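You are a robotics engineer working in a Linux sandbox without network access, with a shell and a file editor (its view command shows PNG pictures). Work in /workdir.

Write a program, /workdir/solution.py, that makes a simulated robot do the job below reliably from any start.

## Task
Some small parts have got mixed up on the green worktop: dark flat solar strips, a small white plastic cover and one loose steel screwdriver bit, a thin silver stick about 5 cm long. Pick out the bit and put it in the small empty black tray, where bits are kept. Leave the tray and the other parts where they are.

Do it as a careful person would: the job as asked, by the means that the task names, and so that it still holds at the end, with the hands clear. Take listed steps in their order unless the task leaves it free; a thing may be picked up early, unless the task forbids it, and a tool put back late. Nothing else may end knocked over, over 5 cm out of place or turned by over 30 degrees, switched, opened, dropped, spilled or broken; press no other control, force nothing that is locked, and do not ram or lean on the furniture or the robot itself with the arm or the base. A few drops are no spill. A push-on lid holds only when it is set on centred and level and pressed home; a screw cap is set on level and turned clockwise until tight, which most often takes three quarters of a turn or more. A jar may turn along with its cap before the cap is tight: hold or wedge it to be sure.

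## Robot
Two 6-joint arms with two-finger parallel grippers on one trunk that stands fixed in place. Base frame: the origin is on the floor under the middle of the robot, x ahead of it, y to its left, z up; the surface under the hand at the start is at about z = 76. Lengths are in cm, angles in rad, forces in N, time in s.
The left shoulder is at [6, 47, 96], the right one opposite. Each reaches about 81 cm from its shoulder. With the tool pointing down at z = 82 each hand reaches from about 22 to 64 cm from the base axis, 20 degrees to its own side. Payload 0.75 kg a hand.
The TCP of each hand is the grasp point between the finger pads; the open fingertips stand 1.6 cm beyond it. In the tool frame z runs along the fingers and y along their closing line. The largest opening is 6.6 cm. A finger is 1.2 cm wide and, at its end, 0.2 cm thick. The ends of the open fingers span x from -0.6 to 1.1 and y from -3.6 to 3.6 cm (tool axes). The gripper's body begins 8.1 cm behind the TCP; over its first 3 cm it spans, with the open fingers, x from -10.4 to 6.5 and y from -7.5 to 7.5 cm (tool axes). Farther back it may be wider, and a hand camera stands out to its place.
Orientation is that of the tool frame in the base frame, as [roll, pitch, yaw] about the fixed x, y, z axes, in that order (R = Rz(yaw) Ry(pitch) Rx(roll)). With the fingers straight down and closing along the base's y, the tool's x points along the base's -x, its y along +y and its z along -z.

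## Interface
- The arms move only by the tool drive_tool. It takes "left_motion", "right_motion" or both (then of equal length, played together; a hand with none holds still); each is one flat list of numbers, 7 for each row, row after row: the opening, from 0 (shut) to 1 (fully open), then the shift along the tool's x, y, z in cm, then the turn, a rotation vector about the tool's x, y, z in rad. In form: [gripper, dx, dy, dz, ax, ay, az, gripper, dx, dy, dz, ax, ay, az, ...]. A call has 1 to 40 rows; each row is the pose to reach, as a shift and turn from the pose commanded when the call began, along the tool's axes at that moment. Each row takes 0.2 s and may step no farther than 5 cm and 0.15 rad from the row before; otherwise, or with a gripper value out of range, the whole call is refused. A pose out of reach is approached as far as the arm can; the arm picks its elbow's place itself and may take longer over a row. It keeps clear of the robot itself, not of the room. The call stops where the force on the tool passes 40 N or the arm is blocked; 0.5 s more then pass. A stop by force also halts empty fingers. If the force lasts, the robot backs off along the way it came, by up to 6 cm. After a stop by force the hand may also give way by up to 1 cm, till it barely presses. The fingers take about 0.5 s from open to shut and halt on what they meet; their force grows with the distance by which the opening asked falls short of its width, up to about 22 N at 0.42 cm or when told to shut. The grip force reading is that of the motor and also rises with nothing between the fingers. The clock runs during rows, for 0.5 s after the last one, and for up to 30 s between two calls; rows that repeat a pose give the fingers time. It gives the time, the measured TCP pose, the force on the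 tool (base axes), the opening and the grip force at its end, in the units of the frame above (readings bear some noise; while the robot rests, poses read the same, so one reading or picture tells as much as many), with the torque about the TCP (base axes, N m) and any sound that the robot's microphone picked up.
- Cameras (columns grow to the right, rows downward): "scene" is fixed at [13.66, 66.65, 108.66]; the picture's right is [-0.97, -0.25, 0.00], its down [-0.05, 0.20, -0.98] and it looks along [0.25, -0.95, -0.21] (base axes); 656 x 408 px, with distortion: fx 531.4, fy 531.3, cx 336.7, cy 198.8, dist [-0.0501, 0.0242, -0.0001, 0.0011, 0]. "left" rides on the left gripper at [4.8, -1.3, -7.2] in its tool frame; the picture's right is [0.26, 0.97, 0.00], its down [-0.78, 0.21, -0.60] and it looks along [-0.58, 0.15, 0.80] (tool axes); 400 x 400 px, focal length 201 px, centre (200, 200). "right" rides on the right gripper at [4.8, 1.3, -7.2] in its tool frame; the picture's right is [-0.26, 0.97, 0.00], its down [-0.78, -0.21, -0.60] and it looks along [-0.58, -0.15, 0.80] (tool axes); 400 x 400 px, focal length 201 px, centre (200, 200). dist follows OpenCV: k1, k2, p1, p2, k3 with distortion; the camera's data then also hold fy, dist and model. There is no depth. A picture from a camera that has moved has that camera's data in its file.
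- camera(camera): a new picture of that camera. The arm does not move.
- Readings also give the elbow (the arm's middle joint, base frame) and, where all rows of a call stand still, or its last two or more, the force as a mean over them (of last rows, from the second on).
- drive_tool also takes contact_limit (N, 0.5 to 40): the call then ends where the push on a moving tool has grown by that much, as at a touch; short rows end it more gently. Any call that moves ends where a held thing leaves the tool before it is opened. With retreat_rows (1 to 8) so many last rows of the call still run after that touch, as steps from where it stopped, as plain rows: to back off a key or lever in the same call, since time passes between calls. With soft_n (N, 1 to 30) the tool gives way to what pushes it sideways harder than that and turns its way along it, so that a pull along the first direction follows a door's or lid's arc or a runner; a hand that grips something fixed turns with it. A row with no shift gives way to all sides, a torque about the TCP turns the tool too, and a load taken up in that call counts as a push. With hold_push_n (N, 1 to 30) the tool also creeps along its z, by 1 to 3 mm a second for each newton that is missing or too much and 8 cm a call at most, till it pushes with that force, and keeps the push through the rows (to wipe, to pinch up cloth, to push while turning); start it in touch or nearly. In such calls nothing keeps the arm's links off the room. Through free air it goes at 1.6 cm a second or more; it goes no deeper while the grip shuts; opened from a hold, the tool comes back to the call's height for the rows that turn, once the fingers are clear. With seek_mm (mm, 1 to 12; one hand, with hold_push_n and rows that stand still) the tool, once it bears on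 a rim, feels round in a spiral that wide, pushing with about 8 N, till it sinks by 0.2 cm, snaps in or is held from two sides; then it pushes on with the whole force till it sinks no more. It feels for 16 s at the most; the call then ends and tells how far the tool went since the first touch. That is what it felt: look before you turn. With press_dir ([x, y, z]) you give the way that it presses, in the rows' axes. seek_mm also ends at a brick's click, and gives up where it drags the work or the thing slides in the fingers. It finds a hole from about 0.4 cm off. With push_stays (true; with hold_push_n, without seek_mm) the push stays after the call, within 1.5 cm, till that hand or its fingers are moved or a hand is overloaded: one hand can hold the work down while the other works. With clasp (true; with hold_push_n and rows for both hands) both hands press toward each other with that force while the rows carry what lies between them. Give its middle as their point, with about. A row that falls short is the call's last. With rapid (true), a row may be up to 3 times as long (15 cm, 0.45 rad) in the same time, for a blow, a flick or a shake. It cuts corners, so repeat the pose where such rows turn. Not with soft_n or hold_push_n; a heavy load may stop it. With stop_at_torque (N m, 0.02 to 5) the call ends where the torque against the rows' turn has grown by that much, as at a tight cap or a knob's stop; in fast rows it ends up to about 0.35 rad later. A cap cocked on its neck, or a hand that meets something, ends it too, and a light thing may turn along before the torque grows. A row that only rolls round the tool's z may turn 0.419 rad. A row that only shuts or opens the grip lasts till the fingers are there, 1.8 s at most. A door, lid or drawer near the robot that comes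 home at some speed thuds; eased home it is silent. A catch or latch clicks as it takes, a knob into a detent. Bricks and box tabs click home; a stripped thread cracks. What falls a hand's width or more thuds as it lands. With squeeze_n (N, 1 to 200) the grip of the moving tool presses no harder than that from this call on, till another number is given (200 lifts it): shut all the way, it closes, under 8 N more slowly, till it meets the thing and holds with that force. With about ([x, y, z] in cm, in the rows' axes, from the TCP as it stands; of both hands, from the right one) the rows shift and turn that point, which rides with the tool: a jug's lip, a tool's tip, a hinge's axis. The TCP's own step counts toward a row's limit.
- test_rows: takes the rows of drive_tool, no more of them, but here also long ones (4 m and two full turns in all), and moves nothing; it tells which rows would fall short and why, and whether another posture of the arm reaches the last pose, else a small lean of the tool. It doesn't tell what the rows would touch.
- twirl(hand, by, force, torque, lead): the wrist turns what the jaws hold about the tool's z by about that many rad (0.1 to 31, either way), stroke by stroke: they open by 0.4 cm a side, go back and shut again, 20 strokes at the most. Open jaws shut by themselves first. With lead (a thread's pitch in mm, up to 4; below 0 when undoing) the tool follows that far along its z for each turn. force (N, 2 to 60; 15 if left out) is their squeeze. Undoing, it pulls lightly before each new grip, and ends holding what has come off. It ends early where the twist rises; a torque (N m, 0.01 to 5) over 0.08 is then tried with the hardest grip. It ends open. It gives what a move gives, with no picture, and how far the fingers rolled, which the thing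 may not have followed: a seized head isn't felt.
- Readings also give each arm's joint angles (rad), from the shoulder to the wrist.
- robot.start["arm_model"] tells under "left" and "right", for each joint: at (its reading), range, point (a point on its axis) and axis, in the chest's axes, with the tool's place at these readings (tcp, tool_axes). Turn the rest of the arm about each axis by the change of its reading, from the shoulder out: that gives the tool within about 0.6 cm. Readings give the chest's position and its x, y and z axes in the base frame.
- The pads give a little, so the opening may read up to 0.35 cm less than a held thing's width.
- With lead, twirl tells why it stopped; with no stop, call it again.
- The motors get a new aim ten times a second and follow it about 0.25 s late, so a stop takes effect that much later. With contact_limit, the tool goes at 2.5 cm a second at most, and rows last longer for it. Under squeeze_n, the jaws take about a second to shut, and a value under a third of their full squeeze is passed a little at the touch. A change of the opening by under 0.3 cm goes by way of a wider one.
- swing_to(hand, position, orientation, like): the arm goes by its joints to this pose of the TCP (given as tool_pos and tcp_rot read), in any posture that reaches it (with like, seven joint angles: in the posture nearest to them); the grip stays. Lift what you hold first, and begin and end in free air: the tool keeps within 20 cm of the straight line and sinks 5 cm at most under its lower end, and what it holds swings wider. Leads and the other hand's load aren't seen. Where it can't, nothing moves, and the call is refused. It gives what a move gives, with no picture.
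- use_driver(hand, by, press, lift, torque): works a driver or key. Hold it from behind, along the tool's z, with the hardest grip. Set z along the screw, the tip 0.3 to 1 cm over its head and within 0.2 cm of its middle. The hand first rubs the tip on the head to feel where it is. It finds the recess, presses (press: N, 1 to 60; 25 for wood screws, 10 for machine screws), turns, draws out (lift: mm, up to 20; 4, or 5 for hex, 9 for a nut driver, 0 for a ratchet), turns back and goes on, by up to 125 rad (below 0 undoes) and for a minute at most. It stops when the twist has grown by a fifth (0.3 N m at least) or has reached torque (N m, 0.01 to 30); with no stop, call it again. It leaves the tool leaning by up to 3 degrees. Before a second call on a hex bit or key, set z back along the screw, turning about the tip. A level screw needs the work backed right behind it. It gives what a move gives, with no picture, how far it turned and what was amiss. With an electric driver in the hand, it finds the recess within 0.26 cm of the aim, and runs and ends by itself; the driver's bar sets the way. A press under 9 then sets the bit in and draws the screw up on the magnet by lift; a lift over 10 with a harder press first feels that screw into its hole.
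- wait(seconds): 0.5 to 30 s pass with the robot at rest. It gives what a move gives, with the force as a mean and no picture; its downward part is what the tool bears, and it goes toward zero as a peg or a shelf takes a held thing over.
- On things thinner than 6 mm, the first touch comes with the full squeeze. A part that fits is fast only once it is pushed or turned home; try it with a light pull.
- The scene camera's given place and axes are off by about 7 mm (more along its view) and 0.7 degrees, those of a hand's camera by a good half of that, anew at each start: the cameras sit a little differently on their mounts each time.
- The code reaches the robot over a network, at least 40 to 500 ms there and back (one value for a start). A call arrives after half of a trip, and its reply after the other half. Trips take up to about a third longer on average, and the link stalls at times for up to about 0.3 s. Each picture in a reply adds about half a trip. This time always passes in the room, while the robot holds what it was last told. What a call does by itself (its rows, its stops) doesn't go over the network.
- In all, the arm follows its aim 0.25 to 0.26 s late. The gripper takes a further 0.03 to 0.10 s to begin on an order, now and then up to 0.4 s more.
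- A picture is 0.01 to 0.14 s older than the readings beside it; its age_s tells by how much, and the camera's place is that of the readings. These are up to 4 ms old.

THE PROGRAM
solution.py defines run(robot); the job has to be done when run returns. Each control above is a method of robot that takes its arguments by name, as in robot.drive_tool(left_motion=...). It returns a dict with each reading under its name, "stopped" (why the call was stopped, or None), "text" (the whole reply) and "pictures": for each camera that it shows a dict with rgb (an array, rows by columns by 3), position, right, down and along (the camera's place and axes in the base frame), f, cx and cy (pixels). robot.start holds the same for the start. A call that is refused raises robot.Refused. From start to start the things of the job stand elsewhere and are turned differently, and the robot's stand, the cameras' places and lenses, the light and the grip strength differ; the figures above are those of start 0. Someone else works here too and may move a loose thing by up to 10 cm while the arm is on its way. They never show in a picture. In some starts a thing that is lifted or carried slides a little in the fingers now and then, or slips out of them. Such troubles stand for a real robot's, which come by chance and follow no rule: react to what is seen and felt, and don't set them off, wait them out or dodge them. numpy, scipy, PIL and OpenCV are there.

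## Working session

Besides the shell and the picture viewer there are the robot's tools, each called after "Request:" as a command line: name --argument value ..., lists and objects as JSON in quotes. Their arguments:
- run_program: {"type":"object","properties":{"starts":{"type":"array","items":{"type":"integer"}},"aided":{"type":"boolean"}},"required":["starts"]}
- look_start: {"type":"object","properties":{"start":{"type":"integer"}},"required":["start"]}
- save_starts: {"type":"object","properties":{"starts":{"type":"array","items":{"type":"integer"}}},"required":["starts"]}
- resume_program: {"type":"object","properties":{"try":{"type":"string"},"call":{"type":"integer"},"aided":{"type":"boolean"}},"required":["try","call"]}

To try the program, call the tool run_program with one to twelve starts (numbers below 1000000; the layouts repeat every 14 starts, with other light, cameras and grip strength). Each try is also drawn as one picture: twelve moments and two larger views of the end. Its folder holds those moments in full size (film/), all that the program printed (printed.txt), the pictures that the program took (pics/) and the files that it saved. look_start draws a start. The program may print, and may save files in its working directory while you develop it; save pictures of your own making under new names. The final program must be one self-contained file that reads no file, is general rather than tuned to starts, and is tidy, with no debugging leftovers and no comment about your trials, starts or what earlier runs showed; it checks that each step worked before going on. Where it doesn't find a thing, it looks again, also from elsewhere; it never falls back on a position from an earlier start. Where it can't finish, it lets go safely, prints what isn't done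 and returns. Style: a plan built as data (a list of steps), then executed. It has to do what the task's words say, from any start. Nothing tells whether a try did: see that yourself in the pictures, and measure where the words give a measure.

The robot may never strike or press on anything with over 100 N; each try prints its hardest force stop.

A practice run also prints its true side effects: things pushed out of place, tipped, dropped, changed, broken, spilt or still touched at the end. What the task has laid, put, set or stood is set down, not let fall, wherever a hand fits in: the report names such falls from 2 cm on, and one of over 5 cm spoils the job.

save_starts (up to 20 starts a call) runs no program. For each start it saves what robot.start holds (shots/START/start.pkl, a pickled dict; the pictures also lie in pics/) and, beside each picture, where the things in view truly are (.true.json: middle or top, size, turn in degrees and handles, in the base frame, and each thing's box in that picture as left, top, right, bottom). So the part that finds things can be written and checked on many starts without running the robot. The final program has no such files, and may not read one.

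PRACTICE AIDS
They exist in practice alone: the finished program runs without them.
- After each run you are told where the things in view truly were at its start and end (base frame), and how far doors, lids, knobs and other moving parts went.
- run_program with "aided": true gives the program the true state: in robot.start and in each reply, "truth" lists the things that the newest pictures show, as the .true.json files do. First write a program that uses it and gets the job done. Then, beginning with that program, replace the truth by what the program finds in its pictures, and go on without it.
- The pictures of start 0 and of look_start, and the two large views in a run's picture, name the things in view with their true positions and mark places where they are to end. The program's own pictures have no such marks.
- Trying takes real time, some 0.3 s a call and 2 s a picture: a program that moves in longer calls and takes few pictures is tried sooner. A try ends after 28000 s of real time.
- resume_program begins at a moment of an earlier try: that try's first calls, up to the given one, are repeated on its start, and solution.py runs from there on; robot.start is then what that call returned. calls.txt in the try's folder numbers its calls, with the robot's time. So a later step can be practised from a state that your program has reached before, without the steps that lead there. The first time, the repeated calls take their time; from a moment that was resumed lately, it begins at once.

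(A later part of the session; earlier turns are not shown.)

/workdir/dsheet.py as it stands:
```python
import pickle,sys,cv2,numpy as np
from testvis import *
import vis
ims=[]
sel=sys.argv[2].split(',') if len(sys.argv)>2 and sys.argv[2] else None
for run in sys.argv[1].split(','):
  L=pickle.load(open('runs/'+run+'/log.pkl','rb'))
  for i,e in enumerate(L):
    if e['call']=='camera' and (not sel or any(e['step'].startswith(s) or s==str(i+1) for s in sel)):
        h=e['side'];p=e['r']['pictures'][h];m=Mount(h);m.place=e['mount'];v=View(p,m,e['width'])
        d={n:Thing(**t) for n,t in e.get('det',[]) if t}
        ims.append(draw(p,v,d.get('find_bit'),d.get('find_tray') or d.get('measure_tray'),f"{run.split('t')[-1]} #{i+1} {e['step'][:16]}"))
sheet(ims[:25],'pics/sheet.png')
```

Request:
run_program --starts '[5,8,9,10,11,13]'

```text
start 5: the program ran to its end; ended at 72 s after 39 calls; force stops 0; side effects: none; picture: runs/011_start5/film.png
truly, at the start (base frame, cm): spare bit middle [38.5, -3.0, 76.2], turned -90.0 degrees; bit box middle [47.1, -3.0, 77.1], turned -127.0 degrees; solar panel middle [39.0, 10.0, 76.1], turned 10.0 degrees; solar panel middle [37.0, 4.5, 76.1], turned -20.0 degrees; plug cover middle [39.0, -16.5, 76.2], turned -70.0 degrees; solar panel middle [37.0, -10.5, 76.1], turned 15.0 degrees; unscrewed torch middle [63.0, 11.0, 78.3], turned -86.0 degrees; unscrewed torch middle [63.0, 2.5, 78.3], turned -94.0 degrees; unscrewed torch middle [63.0, -6.0, 78.3], turned -89.0 degrees; green-ringed torch middle [63.5, -16.5, 78.3], turned -92.0 degrees; yellow-ringed torch middle [63.5, -25.0, 78.3], turned 93.0 degrees
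truly, at the end (base frame, cm): spare bit middle [47.3, -2.9, 76.6], turned 123.0 degrees; bit box middle [46.7, -2.5, 77.1], turned -128.0 degrees; plug cover middle [39.0, -16.5, 76.2], turned -70.0 degrees; solar panel middle [39.0, 10.0, 76.1], turned 10.0 degrees; solar panel middle [37.0, -10.5, 76.1], turned 15.0 degrees; yellow-ringed torch plug slider middle [57.2, -25.3, 78.9], slid to 0.0 (shut 0.0, open 1.6); solar panel middle [37.0, 4.5, 76.1], turned -20.0 degrees; yellow-ringed torch middle [63.5, -25.0, 78.3], turned 93.0 degrees; yellow-ringed torch switch middle [65.7, -24.9, 80.4], slid to -0.0 (shut 0.0, open 0.5); green-ringed torch middle [63.5, -16.5, 78.3], turned -92.0 degrees; wiping cloth middle [60.8, -41.5, 76.1], its own corners [[53.8, -34.9, 76.1], [54.6, -47.5, 76.3], [67.0, -47.8, 76.4], [66.4, -35.2, 76.2]], 100% lying open; unscrewed torch middle [63.0, 11.0, 78.3], turned -86.0 degrees; unscrewed torch middle [63.0, -6.0, 78.3], turned -89.0 degrees; lens ring middle [71.5, -24.6, 79.1], turned 93.0 degrees; unscrewed torch middle [63.0, 2.5, 78.3], turned -94.0 degrees
truly, parts that move: yellow-ringed torch plug slider slides from 0 (shut) to 16 (open) mm: 0 at the start, 0 to 0 on the way, 0 at the end; yellow-ringed torch switch slides from 0 (shut) to 5 (open) mm: -0 at the start, -0 to -0 on the way, -0 at the end
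Done: the bit lies in the tray.

start 8: the program ran to its end; ended at 75 s after 40 calls; force stops 0; side effects: none; picture: runs/011_start8/film.png
truly, at the start (base frame, cm): spare bit middle [33.5, -3.0, 76.2], turned -90.0 degrees; bit box middle [42.5, -17.9, 77.1], turned -44.0 degrees; yellow-ringed torch plug slider middle [52.2, -25.3, 78.9], slid to 0.0 (shut 0.0, open 1.6); solar panel middle [32.0, 4.5, 76.1], turned -20.0 degrees; solar panel middle [34.0, 10.0, 76.1], turned 10.0 degrees; wiping cloth middle [55.8, -41.5, 76.1], its own corners [[48.8, -34.9, 76.1], [49.6, -47.5, 76.3], [62.0, -47.8, 76.4], [61.4, -35.2, 76.2]], 100% lying open; yellow-ringed torch switch middle [60.7, -24.9, 80.4], slid to -0.0 (shut 0.0, open 0.5); yellow-ringed torch middle [58.5, -25.0, 78.3], turned 93.0 degrees; solar panel middle [32.0, -10.5, 76.1], turned 15.0 degrees; plug cover middle [34.0, -16.5, 76.2], turned -70.0 degrees; green-ringed torch middle [58.5, -16.5, 78.3], turned -92.0 degrees; unscrewed torch middle [58.0, 2.5, 78.3], turned -94.0 degrees; unscrewed torch middle [58.0, 11.0, 78.3], turned -86.0 degrees; lens ring middle [66.5, -24.6, 79.1], turned 93.0 degrees; unscrewed torch middle [58.0, -6.0, 78.3], turned -89.0 degrees; lens ring middle [66.5, -16.7, 79.1], turned -92.0 degrees
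truly, at the end (base frame, cm): spare bit middle [42.1, -18.0, 76.6], turned -116.0 degrees; bit box middle [42.5, -17.9, 77.1], turned -44.0 degrees; plug cover middle [34.0, -16.5, 76.2], turned -70.0 degrees; yellow-ringed torch plug slider middle [52.2, -25.3, 78.9], slid to 0.0 (shut 0.0, open 1.6); solar panel middle [34.0, 10.0, 76.1], turned 10.0 degrees; solar panel middle [32.0, -10.5, 76.1], turned 15.0 degrees; yellow-ringed torch middle [58.5, -25.0, 78.3], turned 93.0 degrees; yellow-ringed torch switch middle [60.7, -24.9, 80.4], slid to -0.0 (shut 0.0, open 0.5); solar panel middle [32.0, 4.5, 76.1], turned -20.0 degrees; green-ringed torch middle [58.5, -16.5, 78.3], turned -92.0 degrees; wiping cloth middle [55.8, -41.5, 76.1], its own corners [[48.8, -34.9, 76.1], [49.6, -47.5, 76.3], [62.0, -47.8, 76.4], [61.4, -35.2, 76.2]], 100% lying open; unscrewed torch middle [58.0, 11.0, 78.3], turned -86.0 degrees; lens ring middle [66.5, -24.6, 79.1], turned 93.0 degrees; unscrewed torch middle [58.0, -6.0, 78.3], turned -89.0 degrees; screwdriver cord middle [66.8, 34.9, 76.6]; lens ring middle [66.5, -16.7, 79.1], turned -92.0 degrees
truly, parts that move: yellow-ringed torch plug slider slides from 0 (shut) to 16 (open) mm: 0 at the start, 0 to 0 on the way, 0 at the end; yellow-ringed torch switch slides from 0 (shut) to 5 (open) mm: -0 at the start, -0 to -0 on the way, -0 at the end
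Done: the bit lies in the tray.

start 9: the program ran to its end; ended at 77 s after 44 calls; force stops 0; side effects: none; picture: runs/011_start9/film.png
truly, at the start (base frame, cm): spare bit middle [33.5, -3.0, 76.2], turned -90.0 degrees; bit box middle [43.1, -10.5, 77.1], turned -95.0 degrees; solar panel middle [32.0, 4.5, 76.1], turned -20.0 degrees; solar panel middle [34.0, 10.0, 76.1], turned 10.0 degrees; solar panel middle [32.0, -10.5, 76.1], turned 15.0 degrees; unscrewed torch middle [58.0, 2.5, 78.3], turned -94.0 degrees; unscrewed torch middle [58.0, 11.0, 78.3], turned -86.0 degrees; plug cover middle [34.0, -16.5, 76.2], turned -70.0 degrees; unscrewed torch middle [58.0, -6.0, 78.3], turned -89.0 degrees; yellow-ringed torch plug slider middle [52.2, -25.3, 78.9], slid to 0.0 (shut 0.0, open 1.6); yellow-ringed torch middle [58.5, -25.0, 78.3], turned 93.0 degrees; yellow-ringed torch switch middle [60.7, -24.9, 80.4], slid to -0.0 (shut 0.0, open 0.5); green-ringed torch middle [58.5, -16.5, 78.3], turned -92.0 degrees; wiping cloth middle [55.7, -41.5, 76.1], its own corners [[48.7, -34.9, 76.1], [49.6, -47.5, 76.3], [62.0, -47.8, 76.4], [61.3, -35.2, 76.2]], 100% lying open; lens ring middle [66.5, -24.6, 79.1], turned 93.0 degrees; lens ring middle [66.5, -16.7, 79.1], turned -92.0 degrees
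truly, at the end (base frame, cm): spare bit middle [43.0, -10.4, 76.6], turned -24.0 degrees; bit box middle [43.2, -10.4, 77.1], turned -95.0 degrees; plug cover middle [34.0, -16.5, 76.2], turned -70.0 degrees; yellow-ringed torch plug slider middle [52.2, -25.3, 78.9], slid to 0.0 (shut 0.0, open 1.6); solar panel middle [34.0, 10.0, 76.1], turned 10.0 degrees; solar panel middle [32.0, -10.5, 76.1], turned 15.0 degrees; yellow-ringed torch middle [58.5, -25.0, 78.3], turned 93.0 degrees; yellow-ringed torch switch middle [60.7, -24.9, 80.4], slid to -0.0 (shut 0.0, open 0.5); solar panel middle [32.0, 4.5, 76.1], turned -20.0 degrees; green-ringed torch middle [58.5, -16.5, 78.3], turned -92.0 degrees; wiping cloth middle [55.7, -41.5, 76.1], its own corners [[48.7, -34.9, 76.1], [49.6, -47.5, 76.3], [62.0, -47.8, 76.4], [61.3, -35.2, 76.2]], 100% lying open; unscrewed torch middle [58.0, 11.0, 78.3], turned -86.0 degrees; lens ring middle [66.5, -24.6, 79.1], turned 93.0 degrees; unscrewed torch middle [58.0, -6.0, 78.3], turned -89.0 degrees; screwdriver cord middle [66.8, 34.9, 76.6]; unscrewed torch middle [58.0, 2.5, 78.3], turned -94.0 degrees
truly, parts that move: yellow-ringed torch plug slider slides from 0 (shut) to 16 (open) mm: 0 at the start, 0 to 0 on the way, 0 at the end; yellow-ringed torch switch slides from 0 (shut) to 5 (open) mm: -0 at the start, -0 to -0 on the way, -0 at the end; green-ringed torch plug slider slides from 0 (shut) to 16 (open) mm: 0 at the start, 0 to 0 on the way, 0 at the end
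Done: the bit lies in the tray.

start 10: the program ran to its end; ended at 70 s after 42 calls; force stops 0; side effects: none; picture: runs/011_start10/film.png
truly, at the start (base frame, cm): spare bit middle [33.5, -3.0, 76.2], turned -90.0 degrees; bit box middle [43.0, 0.7, 77.1], turned -178.0 degrees; solar panel middle [32.0, -10.5, 76.1], turned 15.0 degrees; plug cover middle [34.0, -16.5, 76.2], turned -70.0 degrees; solar panel middle [34.0, 10.0, 76.1], turned 10.0 degrees; solar panel middle [32.0, 4.5, 76.1], turned -20.0 degrees; yellow-ringed torch plug slider middle [52.2, -25.3, 78.9], slid to 0.0 (shut 0.0, open 1.6); unscrewed torch middle [58.0, -6.0, 78.3], turned -89.0 degrees; green-ringed torch middle [58.5, -16.5, 78.3], turned -92.0 degrees; unscrewed torch middle [58.0, 2.5, 78.3], turned -94.0 degrees; yellow-ringed torch middle [58.5, -25.0, 78.3], turned 93.0 degrees; unscrewed torch middle [58.0, 11.0, 78.3], turned -86.0 degrees; lens ring middle [66.5, -16.7, 79.1], turned -92.0 degrees; lens ring middle [66.5, -24.6, 79.1], turned 93.0 degrees
truly, at the end (base frame, cm): spare bit middle [42.8, 0.7, 76.6], turned -73.0 degrees; bit box middle [43.1, 0.6, 77.1], turned -178.0 degrees; plug cover middle [34.0, -16.5, 76.2], turned -70.0 degrees; yellow-ringed torch plug slider middle [52.2, -25.3, 78.9], slid to 0.0 (shut 0.0, open 1.6); solar panel middle [34.0, 10.0, 76.1], turned 10.0 degrees; solar panel middle [32.0, -10.5, 76.1], turned 15.0 degrees; yellow-ringed torch middle [58.5, -25.0, 78.3], turned 93.0 degrees; solar panel middle [32.0, 4.5, 76.1], turned -20.0 degrees; yellow-ringed torch switch middle [60.7, -24.9, 80.4], slid to -0.0 (shut 0.0, open 0.5); green-ringed torch middle [58.5, -16.5, 78.3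], turned -92.0 degrees; wiping cloth middle [55.7, -41.5, 76.1], its own corners [[48.7, -34.9, 76.1], [49.6, -47.5, 76.3], [62.0, -47.8, 76.4], [61.3, -35.2, 76.2]], 100% lying open; unscrewed torch middle [58.0, 11.0, 78.3], turned -86.0 degrees; lens ring middle [66.5, -24.6, 79.1], turned 93.0 degrees; unscrewed torch middle [58.0, -6.0, 78.3], turned -89.0 degrees; screwdriver cord middle [66.8, 34.9, 76.6]; unscrewed torch middle [58.0, 2.5, 78.3], turned -94.0 degrees
truly, parts that move: yellow-ringed torch plug slider slides from 0 (shut) to 16 (open) mm: 0 at the start, 0 to 0 on the way, 0 at the end; yellow-ringed torch switch slides from 0 (shut) to 5 (open) mm: -0 at the start, -0 to -0 on the way, -0 at the end
Done: the bit lies in the tray.

start 11: the program ran to its end; ended at 73 s after 42 calls; force stops 0; side effects: none; picture: runs/011_start11/film.png
truly, at the start (base frame, cm): spare bit middle [38.5, 7.0, 76.2], turned -90.0 degrees; bit box middle [48.4, 17.0, 77.1], turned 18.0 degrees; solar panel middle [37.0, -0.5, 76.1], turned 15.0 degrees; plug cover middle [39.0, -6.5, 76.2], turned -70.0 degrees; solar panel middle [37.0, 14.5, 76.1], turned -20.0 degrees; solar panel middle [39.0, 20.0, 76.1], turned 10.0 degrees; yellow-ringed torch plug slider middle [57.2, -15.3, 78.9], slid to 0.0 (shut 0.0, open 1.6); unscrewed torch middle [63.0, 4.0, 78.3], turned -89.0 degrees; green-ringed torch middle [63.5, -6.5, 78.3], turned -92.0 degrees; yellow-ringed torch middle [63.5, -15.0, 78.3], turned 93.0 degrees; unscrewed torch middle [63.0, 12.5, 78.3], turned -94.0 degrees; yellow-ringed torch switch middle [65.7, -14.9, 80.4], slid to -0.0 (shut 0.0, open 0.5); fitted reflector middle [70.1, -6.7, 78.8], turned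 -92.0 degrees; unscrewed torch middle [63.0, 21.0, 78.3], turned -86.0 degrees; lens ring middle [71.5, -6.7, 79.1], turned -92.0 degrees; lens ring middle [71.5, -14.6, 79.1], turned 93.0 degrees
truly, at the end (base frame, cm): spare bit middle [48.5, 16.9, 76.6], turned 91.0 degrees; bit box middle [48.5, 16.9, 77.1], turned 18.0 degrees; solar panel middle [39.0, 20.0, 76.1], turned 10.0 degrees; solar panel middle [37.0, 14.5, 76.1], turned -20.0 degrees; plug cover middle [39.0, -6.5, 76.2], turned -70.0 degrees; yellow-ringed torch plug slider middle [57.2, -15.3, 78.9], slid to 0.0 (shut 0.0, open 1.6); wiping cloth middle [60.8, -31.5, 76.1], its own corners [[53.7, -24.9, 76.1], [54.6, -37.5, 76.3], [67.0, -37.8, 76.4], [66.3, -25.2, 76.2]], 100% lying open; unscrewed torch middle [63.0, 21.0, 78.3], turned -86.0 degrees; solar panel middle [37.0, -0.5, 76.1], turned 15.0 degrees; yellow-ringed torch middle [63.5, -15.0, 78.3], turned 93.0 degrees; yellow-ringed torch switch middle [65.7, -14.9, 80.4], slid to -0.0 (shut 0.0, open 0.5); unscrewed torch middle [63.0, 12.5, 78.3], turned -94.0 degrees; green-ringed torch middle [63.5, -6.5, 78.3], turned -92.0 degrees; unscrewed torch middle [63.0, 4.0, 78.3], turned -89.0 degrees
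truly, parts that move: yellow-ringed torch plug slider slides from 0 (shut) to 16 (open) mm: 0 at the start, 0 to 0 on the way, 0 at the end; yellow-ringed torch switch slides from 0 (shut) to 5 (open) mm: -0 at the start, -0 to -0 on the way, -0 at the end
Done: the bit lies in the tray.

start 13: the program ran to its end; ended at 67 s after 40 calls; force stops 0; side effects: none; picture: runs/011_start13/film.png
truly, at the start (base frame, cm): spare bit middle [38.5, 2.0, 76.2], turned -90.0 degrees; bit box middle [47.3, 5.9, 77.1], turned 92.0 degrees; solar panel middle [37.0, -5.5, 76.1], turned 15.0 degrees; plug cover middle [39.0, -11.5, 76.2], turned -70.0 degrees; solar panel middle [39.0, 15.0, 76.1], turned 10.0 degrees; solar panel middle [37.0, 9.5, 76.1], turned -20.0 degrees; unscrewed torch middle [63.0, 16.0, 78.3], turned -86.0 degrees; green-ringed torch middle [63.5, -11.5, 78.3], turned -92.0 degrees; unscrewed torch middle [63.0, -1.0, 78.3], turned -89.0 degrees
truly, at the end (base frame, cm): spare bit middle [47.3, 6.1, 76.6], turned -160.0 degrees; bit box middle [47.3, 5.9, 77.1], turned 92.0 degrees; solar panel middle [39.0, 15.0, 76.1], turned 10.0 degrees; plug cover middle [39.0, -11.5, 76.2], turned -70.0 degrees; solar panel middle [37.0, 9.5, 76.1], turned -20.0 degrees; yellow-ringed torch plug slider middle [57.2, -20.3, 78.9], slid to 0.0 (shut 0.0, open 1.6); solar panel middle [37.0, -5.5, 76.1], turned 15.0 degrees; wiping cloth middle [60.8, -36.5, 76.1], its own corners [[53.7, -29.9, 76.1], [54.6, -42.5, 76.3], [67.0, -42.8, 76.4], [66.3, -30.2, 76.2]], 100% lying open; yellow-ringed torch middle [63.5, -20.0, 78.3], turned 93.0 degrees; unscrewed torch middle [63.0, 16.0, 78.3], turned -86.0 degrees; green-ringed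 torch middle [63.5, -11.5, 78.3], turned -92.0 degrees; unscrewed torch middle [63.0, 7.5, 78.3], turned -94.0 degrees; lens ring middle [71.5, -19.6, 79.1], turned 93.0 degrees
truly, parts that move: torch plug slider slides from 0 (shut) to 16 (open) mm: 0 at the start, 0 to 0 on the way, 0 at the end; yellow-ringed torch plug slider slides from 0 (shut) to 16 (open) mm: 0 at the start, 0 to 0 on the way, 0 at the end
Done: the bit lies in the tray.
```

```bash
cd /workdir && sed -n '/^touch the/,$p' runs/011_start5/dev.txt | grep -v '^      measure_tray'; for s in 8 9 10 11 13; do echo == $s; sed -n '/^grip/,/^lift/p;/^set down/,/^check/p' runs/011_start$s/dev.txt | cut -c1-70; done; python dsheet.py 011_start5,011_start8,011_start9,011_start10,011_start11 "straddle,lift,aim at the tray,enter,check"
```

```text
touch the worktop
      row h 0.51 [38.22 -2.33] Fz 5.32 w 2.6
      row h 0.31 [38.18 -2.32] Fz 6.81 w 2.59
      row h 0.30 [38.19 -2.29] Fz 9.24 w 2.54
grip
      row h 0.32 [38.2  -2.27] Fz 0.58 w 2.55
      row h 0.33 [38.18 -2.26] Fz -1.33 w 0.95
      row h 0.27 [38.29 -2.17] Fz 6.7 w 0.94
      row h 0.27 [38.29 -2.14] Fz 9.55 w 0.88
      row h 0.28 [38.3  -2.15] Fz 1.36 w 0.88
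      row h 0.29 [38.32 -2.2 ] Fz -0.15 w 0.26
lift
   move right # 21 t 44.0 [38.32 -2.2  79.67] err [-0.04 -0.1   0.01] att [-0.    0.01  0.36] e None lag [-1. 52. 20.  4. -2.  2.] play [-0. -1. -1.  1.  1. -1.] Fz -8.87 w 0.26 d 51.5
      offset -0.32000000000000206
carry
   move right # 23 t 47.8 [46.28 -2.31 79.67] err [ 0.08 -0.04 -0.03] att [ 0.63 -0.01  0.37] e [ 0.   -0.01  0.01] lag [  3.   8.  27.  -7. -11.   8.] play [-1.   1.  -1.   1.   0.8 -1. ] Fz 1.73 w 0.26 d 53.5
      offset -0.280000000000002
      find_tray (array([46.59, -2.5 ]), 53, 's 0.63 L 7.5 z 0.1')
aim at the tray
      row h 2.93 [47.   -2.54] Fz 1.97 w 0.26
   move right # 25 t 49.7 [46.93 -2.43 79.17] err [ 0.07 -0.12 -0.07] att [0.63 0.   0.35] e [ 0.01  0.   -0.01] lag [-1. 10. 24. -1. -7. -5.] play [-1.  1. -1.  1.  1. -1.] Fz 1.97 w 0.26 d 53.9
      offset -0.280000000000002
enter the tray
   move right # 27 t 51.7 [47.13 -2.38 77.47] err [0.19 0.1  0.16] att [ 0.62 -0.    0.36] e [-0.01 -0.    0.  ] lag [-3. 13. 12. -0.  7. -3.] play [-0.3  1.  -1.  -1.  -1.   1. ] Fz 5.01 w 0.26 d 54.1
      offset -0.32000000000000206
set down
      row h 1.18 [47.34 -2.21] Fz 5.19 w 0.26
      row h 0.91 [47.36 -2.17] Fz 4.78 w 0.26
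      row h 0.79 [47.32 -2.17] Fz 5.43 w 0.26
      row h 0.78 [47.32 -2.16] Fz 7.87 w 0.26
      row h 0.80 [47.33 -2.15] Fz 1.28 w 0.26
      row h 0.80 [47.28 -2.1 ] Fz -0.13 w 0.91
   move right # 35 t 64.0 [47.28 -2.1  85.17] err [-0.22 -0.02 -0.25] att [0.63 0.01 0.36] e None lag [-4. 57. 15.  2.  2. -3.] play [-0. -1. -1.  1.  1. -1.] Fz -8.7 w 0.91 d 54.8
check
   move right # 36 t 65.5 [44.86 -3.91 85.17] err [-0.07  0.11 -0.04] att [0.62 0.01 0.37] e [-0.   -0.    0.01] lag [-3. 56.  7.  1.  1. -1.] play [ 1. -1.  1. -1. -1.  1.] Fz -2.67 w 0.91 d 52.0
      find_tray (array([46.31, -2.06]), 52, 's 0.83 L 7.5 z 0.7')
      find_bit (array([47.3 , -2.03]), 33, 's 0.94 L 4.8 z 1.1')
withdraw
      row h 23.41 [33.97 29.12] Fz 1.53 w 6.6
   move left # 38 t 67.5 [ 34.    29.   100.17] err [-0.03  0.12 -0.59] att [-1.3  -0.02  0.24] e [ 0.   -0.02 -0.01] lag [-2.  9.  1. -8. -1.  1.] play [-0.8  0.9  1.   1.   1.  -1. ] Fz 1.53 w 6.6 d 39.0
   move right # 39 t 71.6 [ 34.   -29.   100.17] err [-0.09  0.07  0.82] att [ 1.3  -0.02  0.26] e [ 0.   -0.02  0.01] lag [ 11.  34.   2. -14.  -5.  12.] play [-1. -1.  1.  1.  1. -1.] Fz 1.62 w 6.57 d 39.2
== 8
grip
      row h 0.24 [33.87 -3.53] Fz -1.26 w 2.59
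      row h 0.26 [33.89 -3.47] Fz -1.4 w 1.01
      row h 0.24 [33.93 -3.31] Fz 5.39 w 1.01
      row h 0.23 [33.93 -3.3 ] Fz 10.73 w 1.03
      row h 0.25 [33.98 -3.37] Fz -0.71 w 1.01
      row h 0.24 [34.05 -3.28] Fz -0.41 w 0.25
lift
set down
      row h 0.97 [ 42.47 -18.48] Fz 5.49 w 0.25
      row h 0.69 [ 42.44 -18.5 ] Fz 5.32 w 0.25
      row h 0.56 [ 42.49 -18.47] Fz 5.33 w 0.25
      row h 0.47 [ 42.49 -18.47] Fz 8.77 w 0.25
      row h 0.49 [ 42.48 -18.48] Fz -0.93 w 0.25
      row h 0.59 [ 42.55 -18.42] Fz -1.4 w 1.04
   move right # 35 t 63.6 [ 42.55 -18.42  85.17] err [-0.01 -0.04  0.0
check
== 9
grip
      row h -0.04 [33.68 -2.94] Fz -0.34 w 2.6
      row h 0.03 [33.71 -2.91] Fz -1.58 w 1.0
      row h -0.04 [33.67 -2.88] Fz 6.53 w 1.02
      row h -0.05 [33.67 -2.85] Fz 11.22 w 1.08
      row h -0.04 [33.66 -2.84] Fz 0.54 w 1.0
      row h -0.00 [33.7  -2.81] Fz -0.73 w 0.25
lift
set down
      row h 1.18 [ 43.08 -10.45] Fz 4.88 w 0.25
      row h 0.93 [ 43.12 -10.43] Fz 5.06 w 0.25
      row h 0.80 [ 43.13 -10.39] Fz 4.95 w 0.25
      row h 0.50 [ 43.1  -10.44] Fz 5.25 w 0.25
      row h 0.44 [ 43.11 -10.39] Fz 7.1 w 0.25
      row h 0.41 [ 43.21 -10.31] Fz 8.87 w 0.25
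      row h 0.44 [ 43.23 -10.29] Fz -0.61 w 0.25
      row h 0.47 [ 43.28 -10.31] Fz -2.28 w 1.04
   move right # 40 t 69.9 [ 43.28 -10.31  85.17] err [0.13 0.04 0.15] 
check
== 10
grip
      row h 0.08 [33.83 -3.19] Fz -1.56 w 2.6
      row h 0.09 [33.82 -3.18] Fz -2.28 w 1.0
      row h 0.04 [33.88 -3.05] Fz 6.32 w 1.01
      row h 0.04 [33.88 -3.03] Fz 10.41 w 1.05
      row h 0.06 [33.93 -2.99] Fz -1.16 w 1.0
      row h 0.03 [33.86 -3.02] Fz -1.09 w 0.27
lift
set down
      row h 0.85 [42.91  0.67] Fz 4.66 w 0.27
      row h 0.72 [42.94  0.7 ] Fz 4.97 w 0.27
      row h 0.38 [42.9   0.69] Fz 5.07 w 0.27
      row h 0.42 [42.97  0.77] Fz 6.09 w 0.27
      row h 0.40 [43.    0.78] Fz 8.02 w 0.27
      row h 0.39 [43.02  0.83] Fz -0.61 w 0.27
      row h 0.38 [43.05  0.81] Fz 0.38 w 0.92
   move right # 38 t 62.0 [43.05  0.81 85.17] err [-0.03  0.13  0.02] 
check
== 11
grip
      row h -0.02 [38.51  7.15] Fz -0.01 w 2.6
      row h 0.01 [38.53  7.05] Fz -1.32 w 1.01
      row h -0.06 [38.6   6.84] Fz 7.11 w 1.03
      row h -0.06 [38.6   6.84] Fz 8.65 w 1.03
      row h -0.04 [38.66  6.78] Fz 0.43 w 1.01
      row h -0.02 [38.65  6.75] Fz -0.44 w 0.23
lift
set down
      row h 0.96 [48.47 17.28] Fz 5.33 w 0.23
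      row h 0.72 [48.51 17.27] Fz 5.07 w 0.23
      row h 0.47 [48.52 17.25] Fz 5.26 w 0.23
      row h 0.37 [48.56 17.25] Fz 6.8 w 0.23
      row h 0.36 [48.62 17.22] Fz 9.5 w 0.23
      row h 0.40 [48.67 17.16] Fz 0.97 w 0.23
      row h 0.41 [48.69 17.15] Fz 0.28 w 1.05
   move left # 38 t 63.6 [48.69 17.15 85.17] err [-0.01 -0.03 -0.15] a
check
== 13
grip
      row h 0.13 [38.6  2.3] Fz -1.64 w 2.6
      row h 0.18 [38.62  2.26] Fz -2.59 w 1.01
      row h 0.10 [38.7   2.18] Fz 5.2 w 1.01
      row h 0.09 [38.7   2.18] Fz 9.42 w 1.04
      row h 0.10 [38.69  2.18] Fz -0.17 w 1.01
      row h 0.13 [38.69  2.18] Fz -1.36 w 0.25
lift
set down
      row h 0.80 [47.18  6.03] Fz 4.31 w 0.25
      row h 0.50 [47.19  6.03] Fz 4.4 w 0.25
      row h 0.36 [47.22  6.  ] Fz 5.2 w 0.25
      row h 0.34 [47.29  5.95] Fz 7.97 w 0.25
      row h 0.36 [47.31  5.93] Fz 0.77 w 0.25
      row h 0.36 [47.3   5.86] Fz 0.24 w 1.04
   move left # 36 t 60.6 [47.3   5.86 85.17] err [ 0.07 -0.03  0.04] a
check
```

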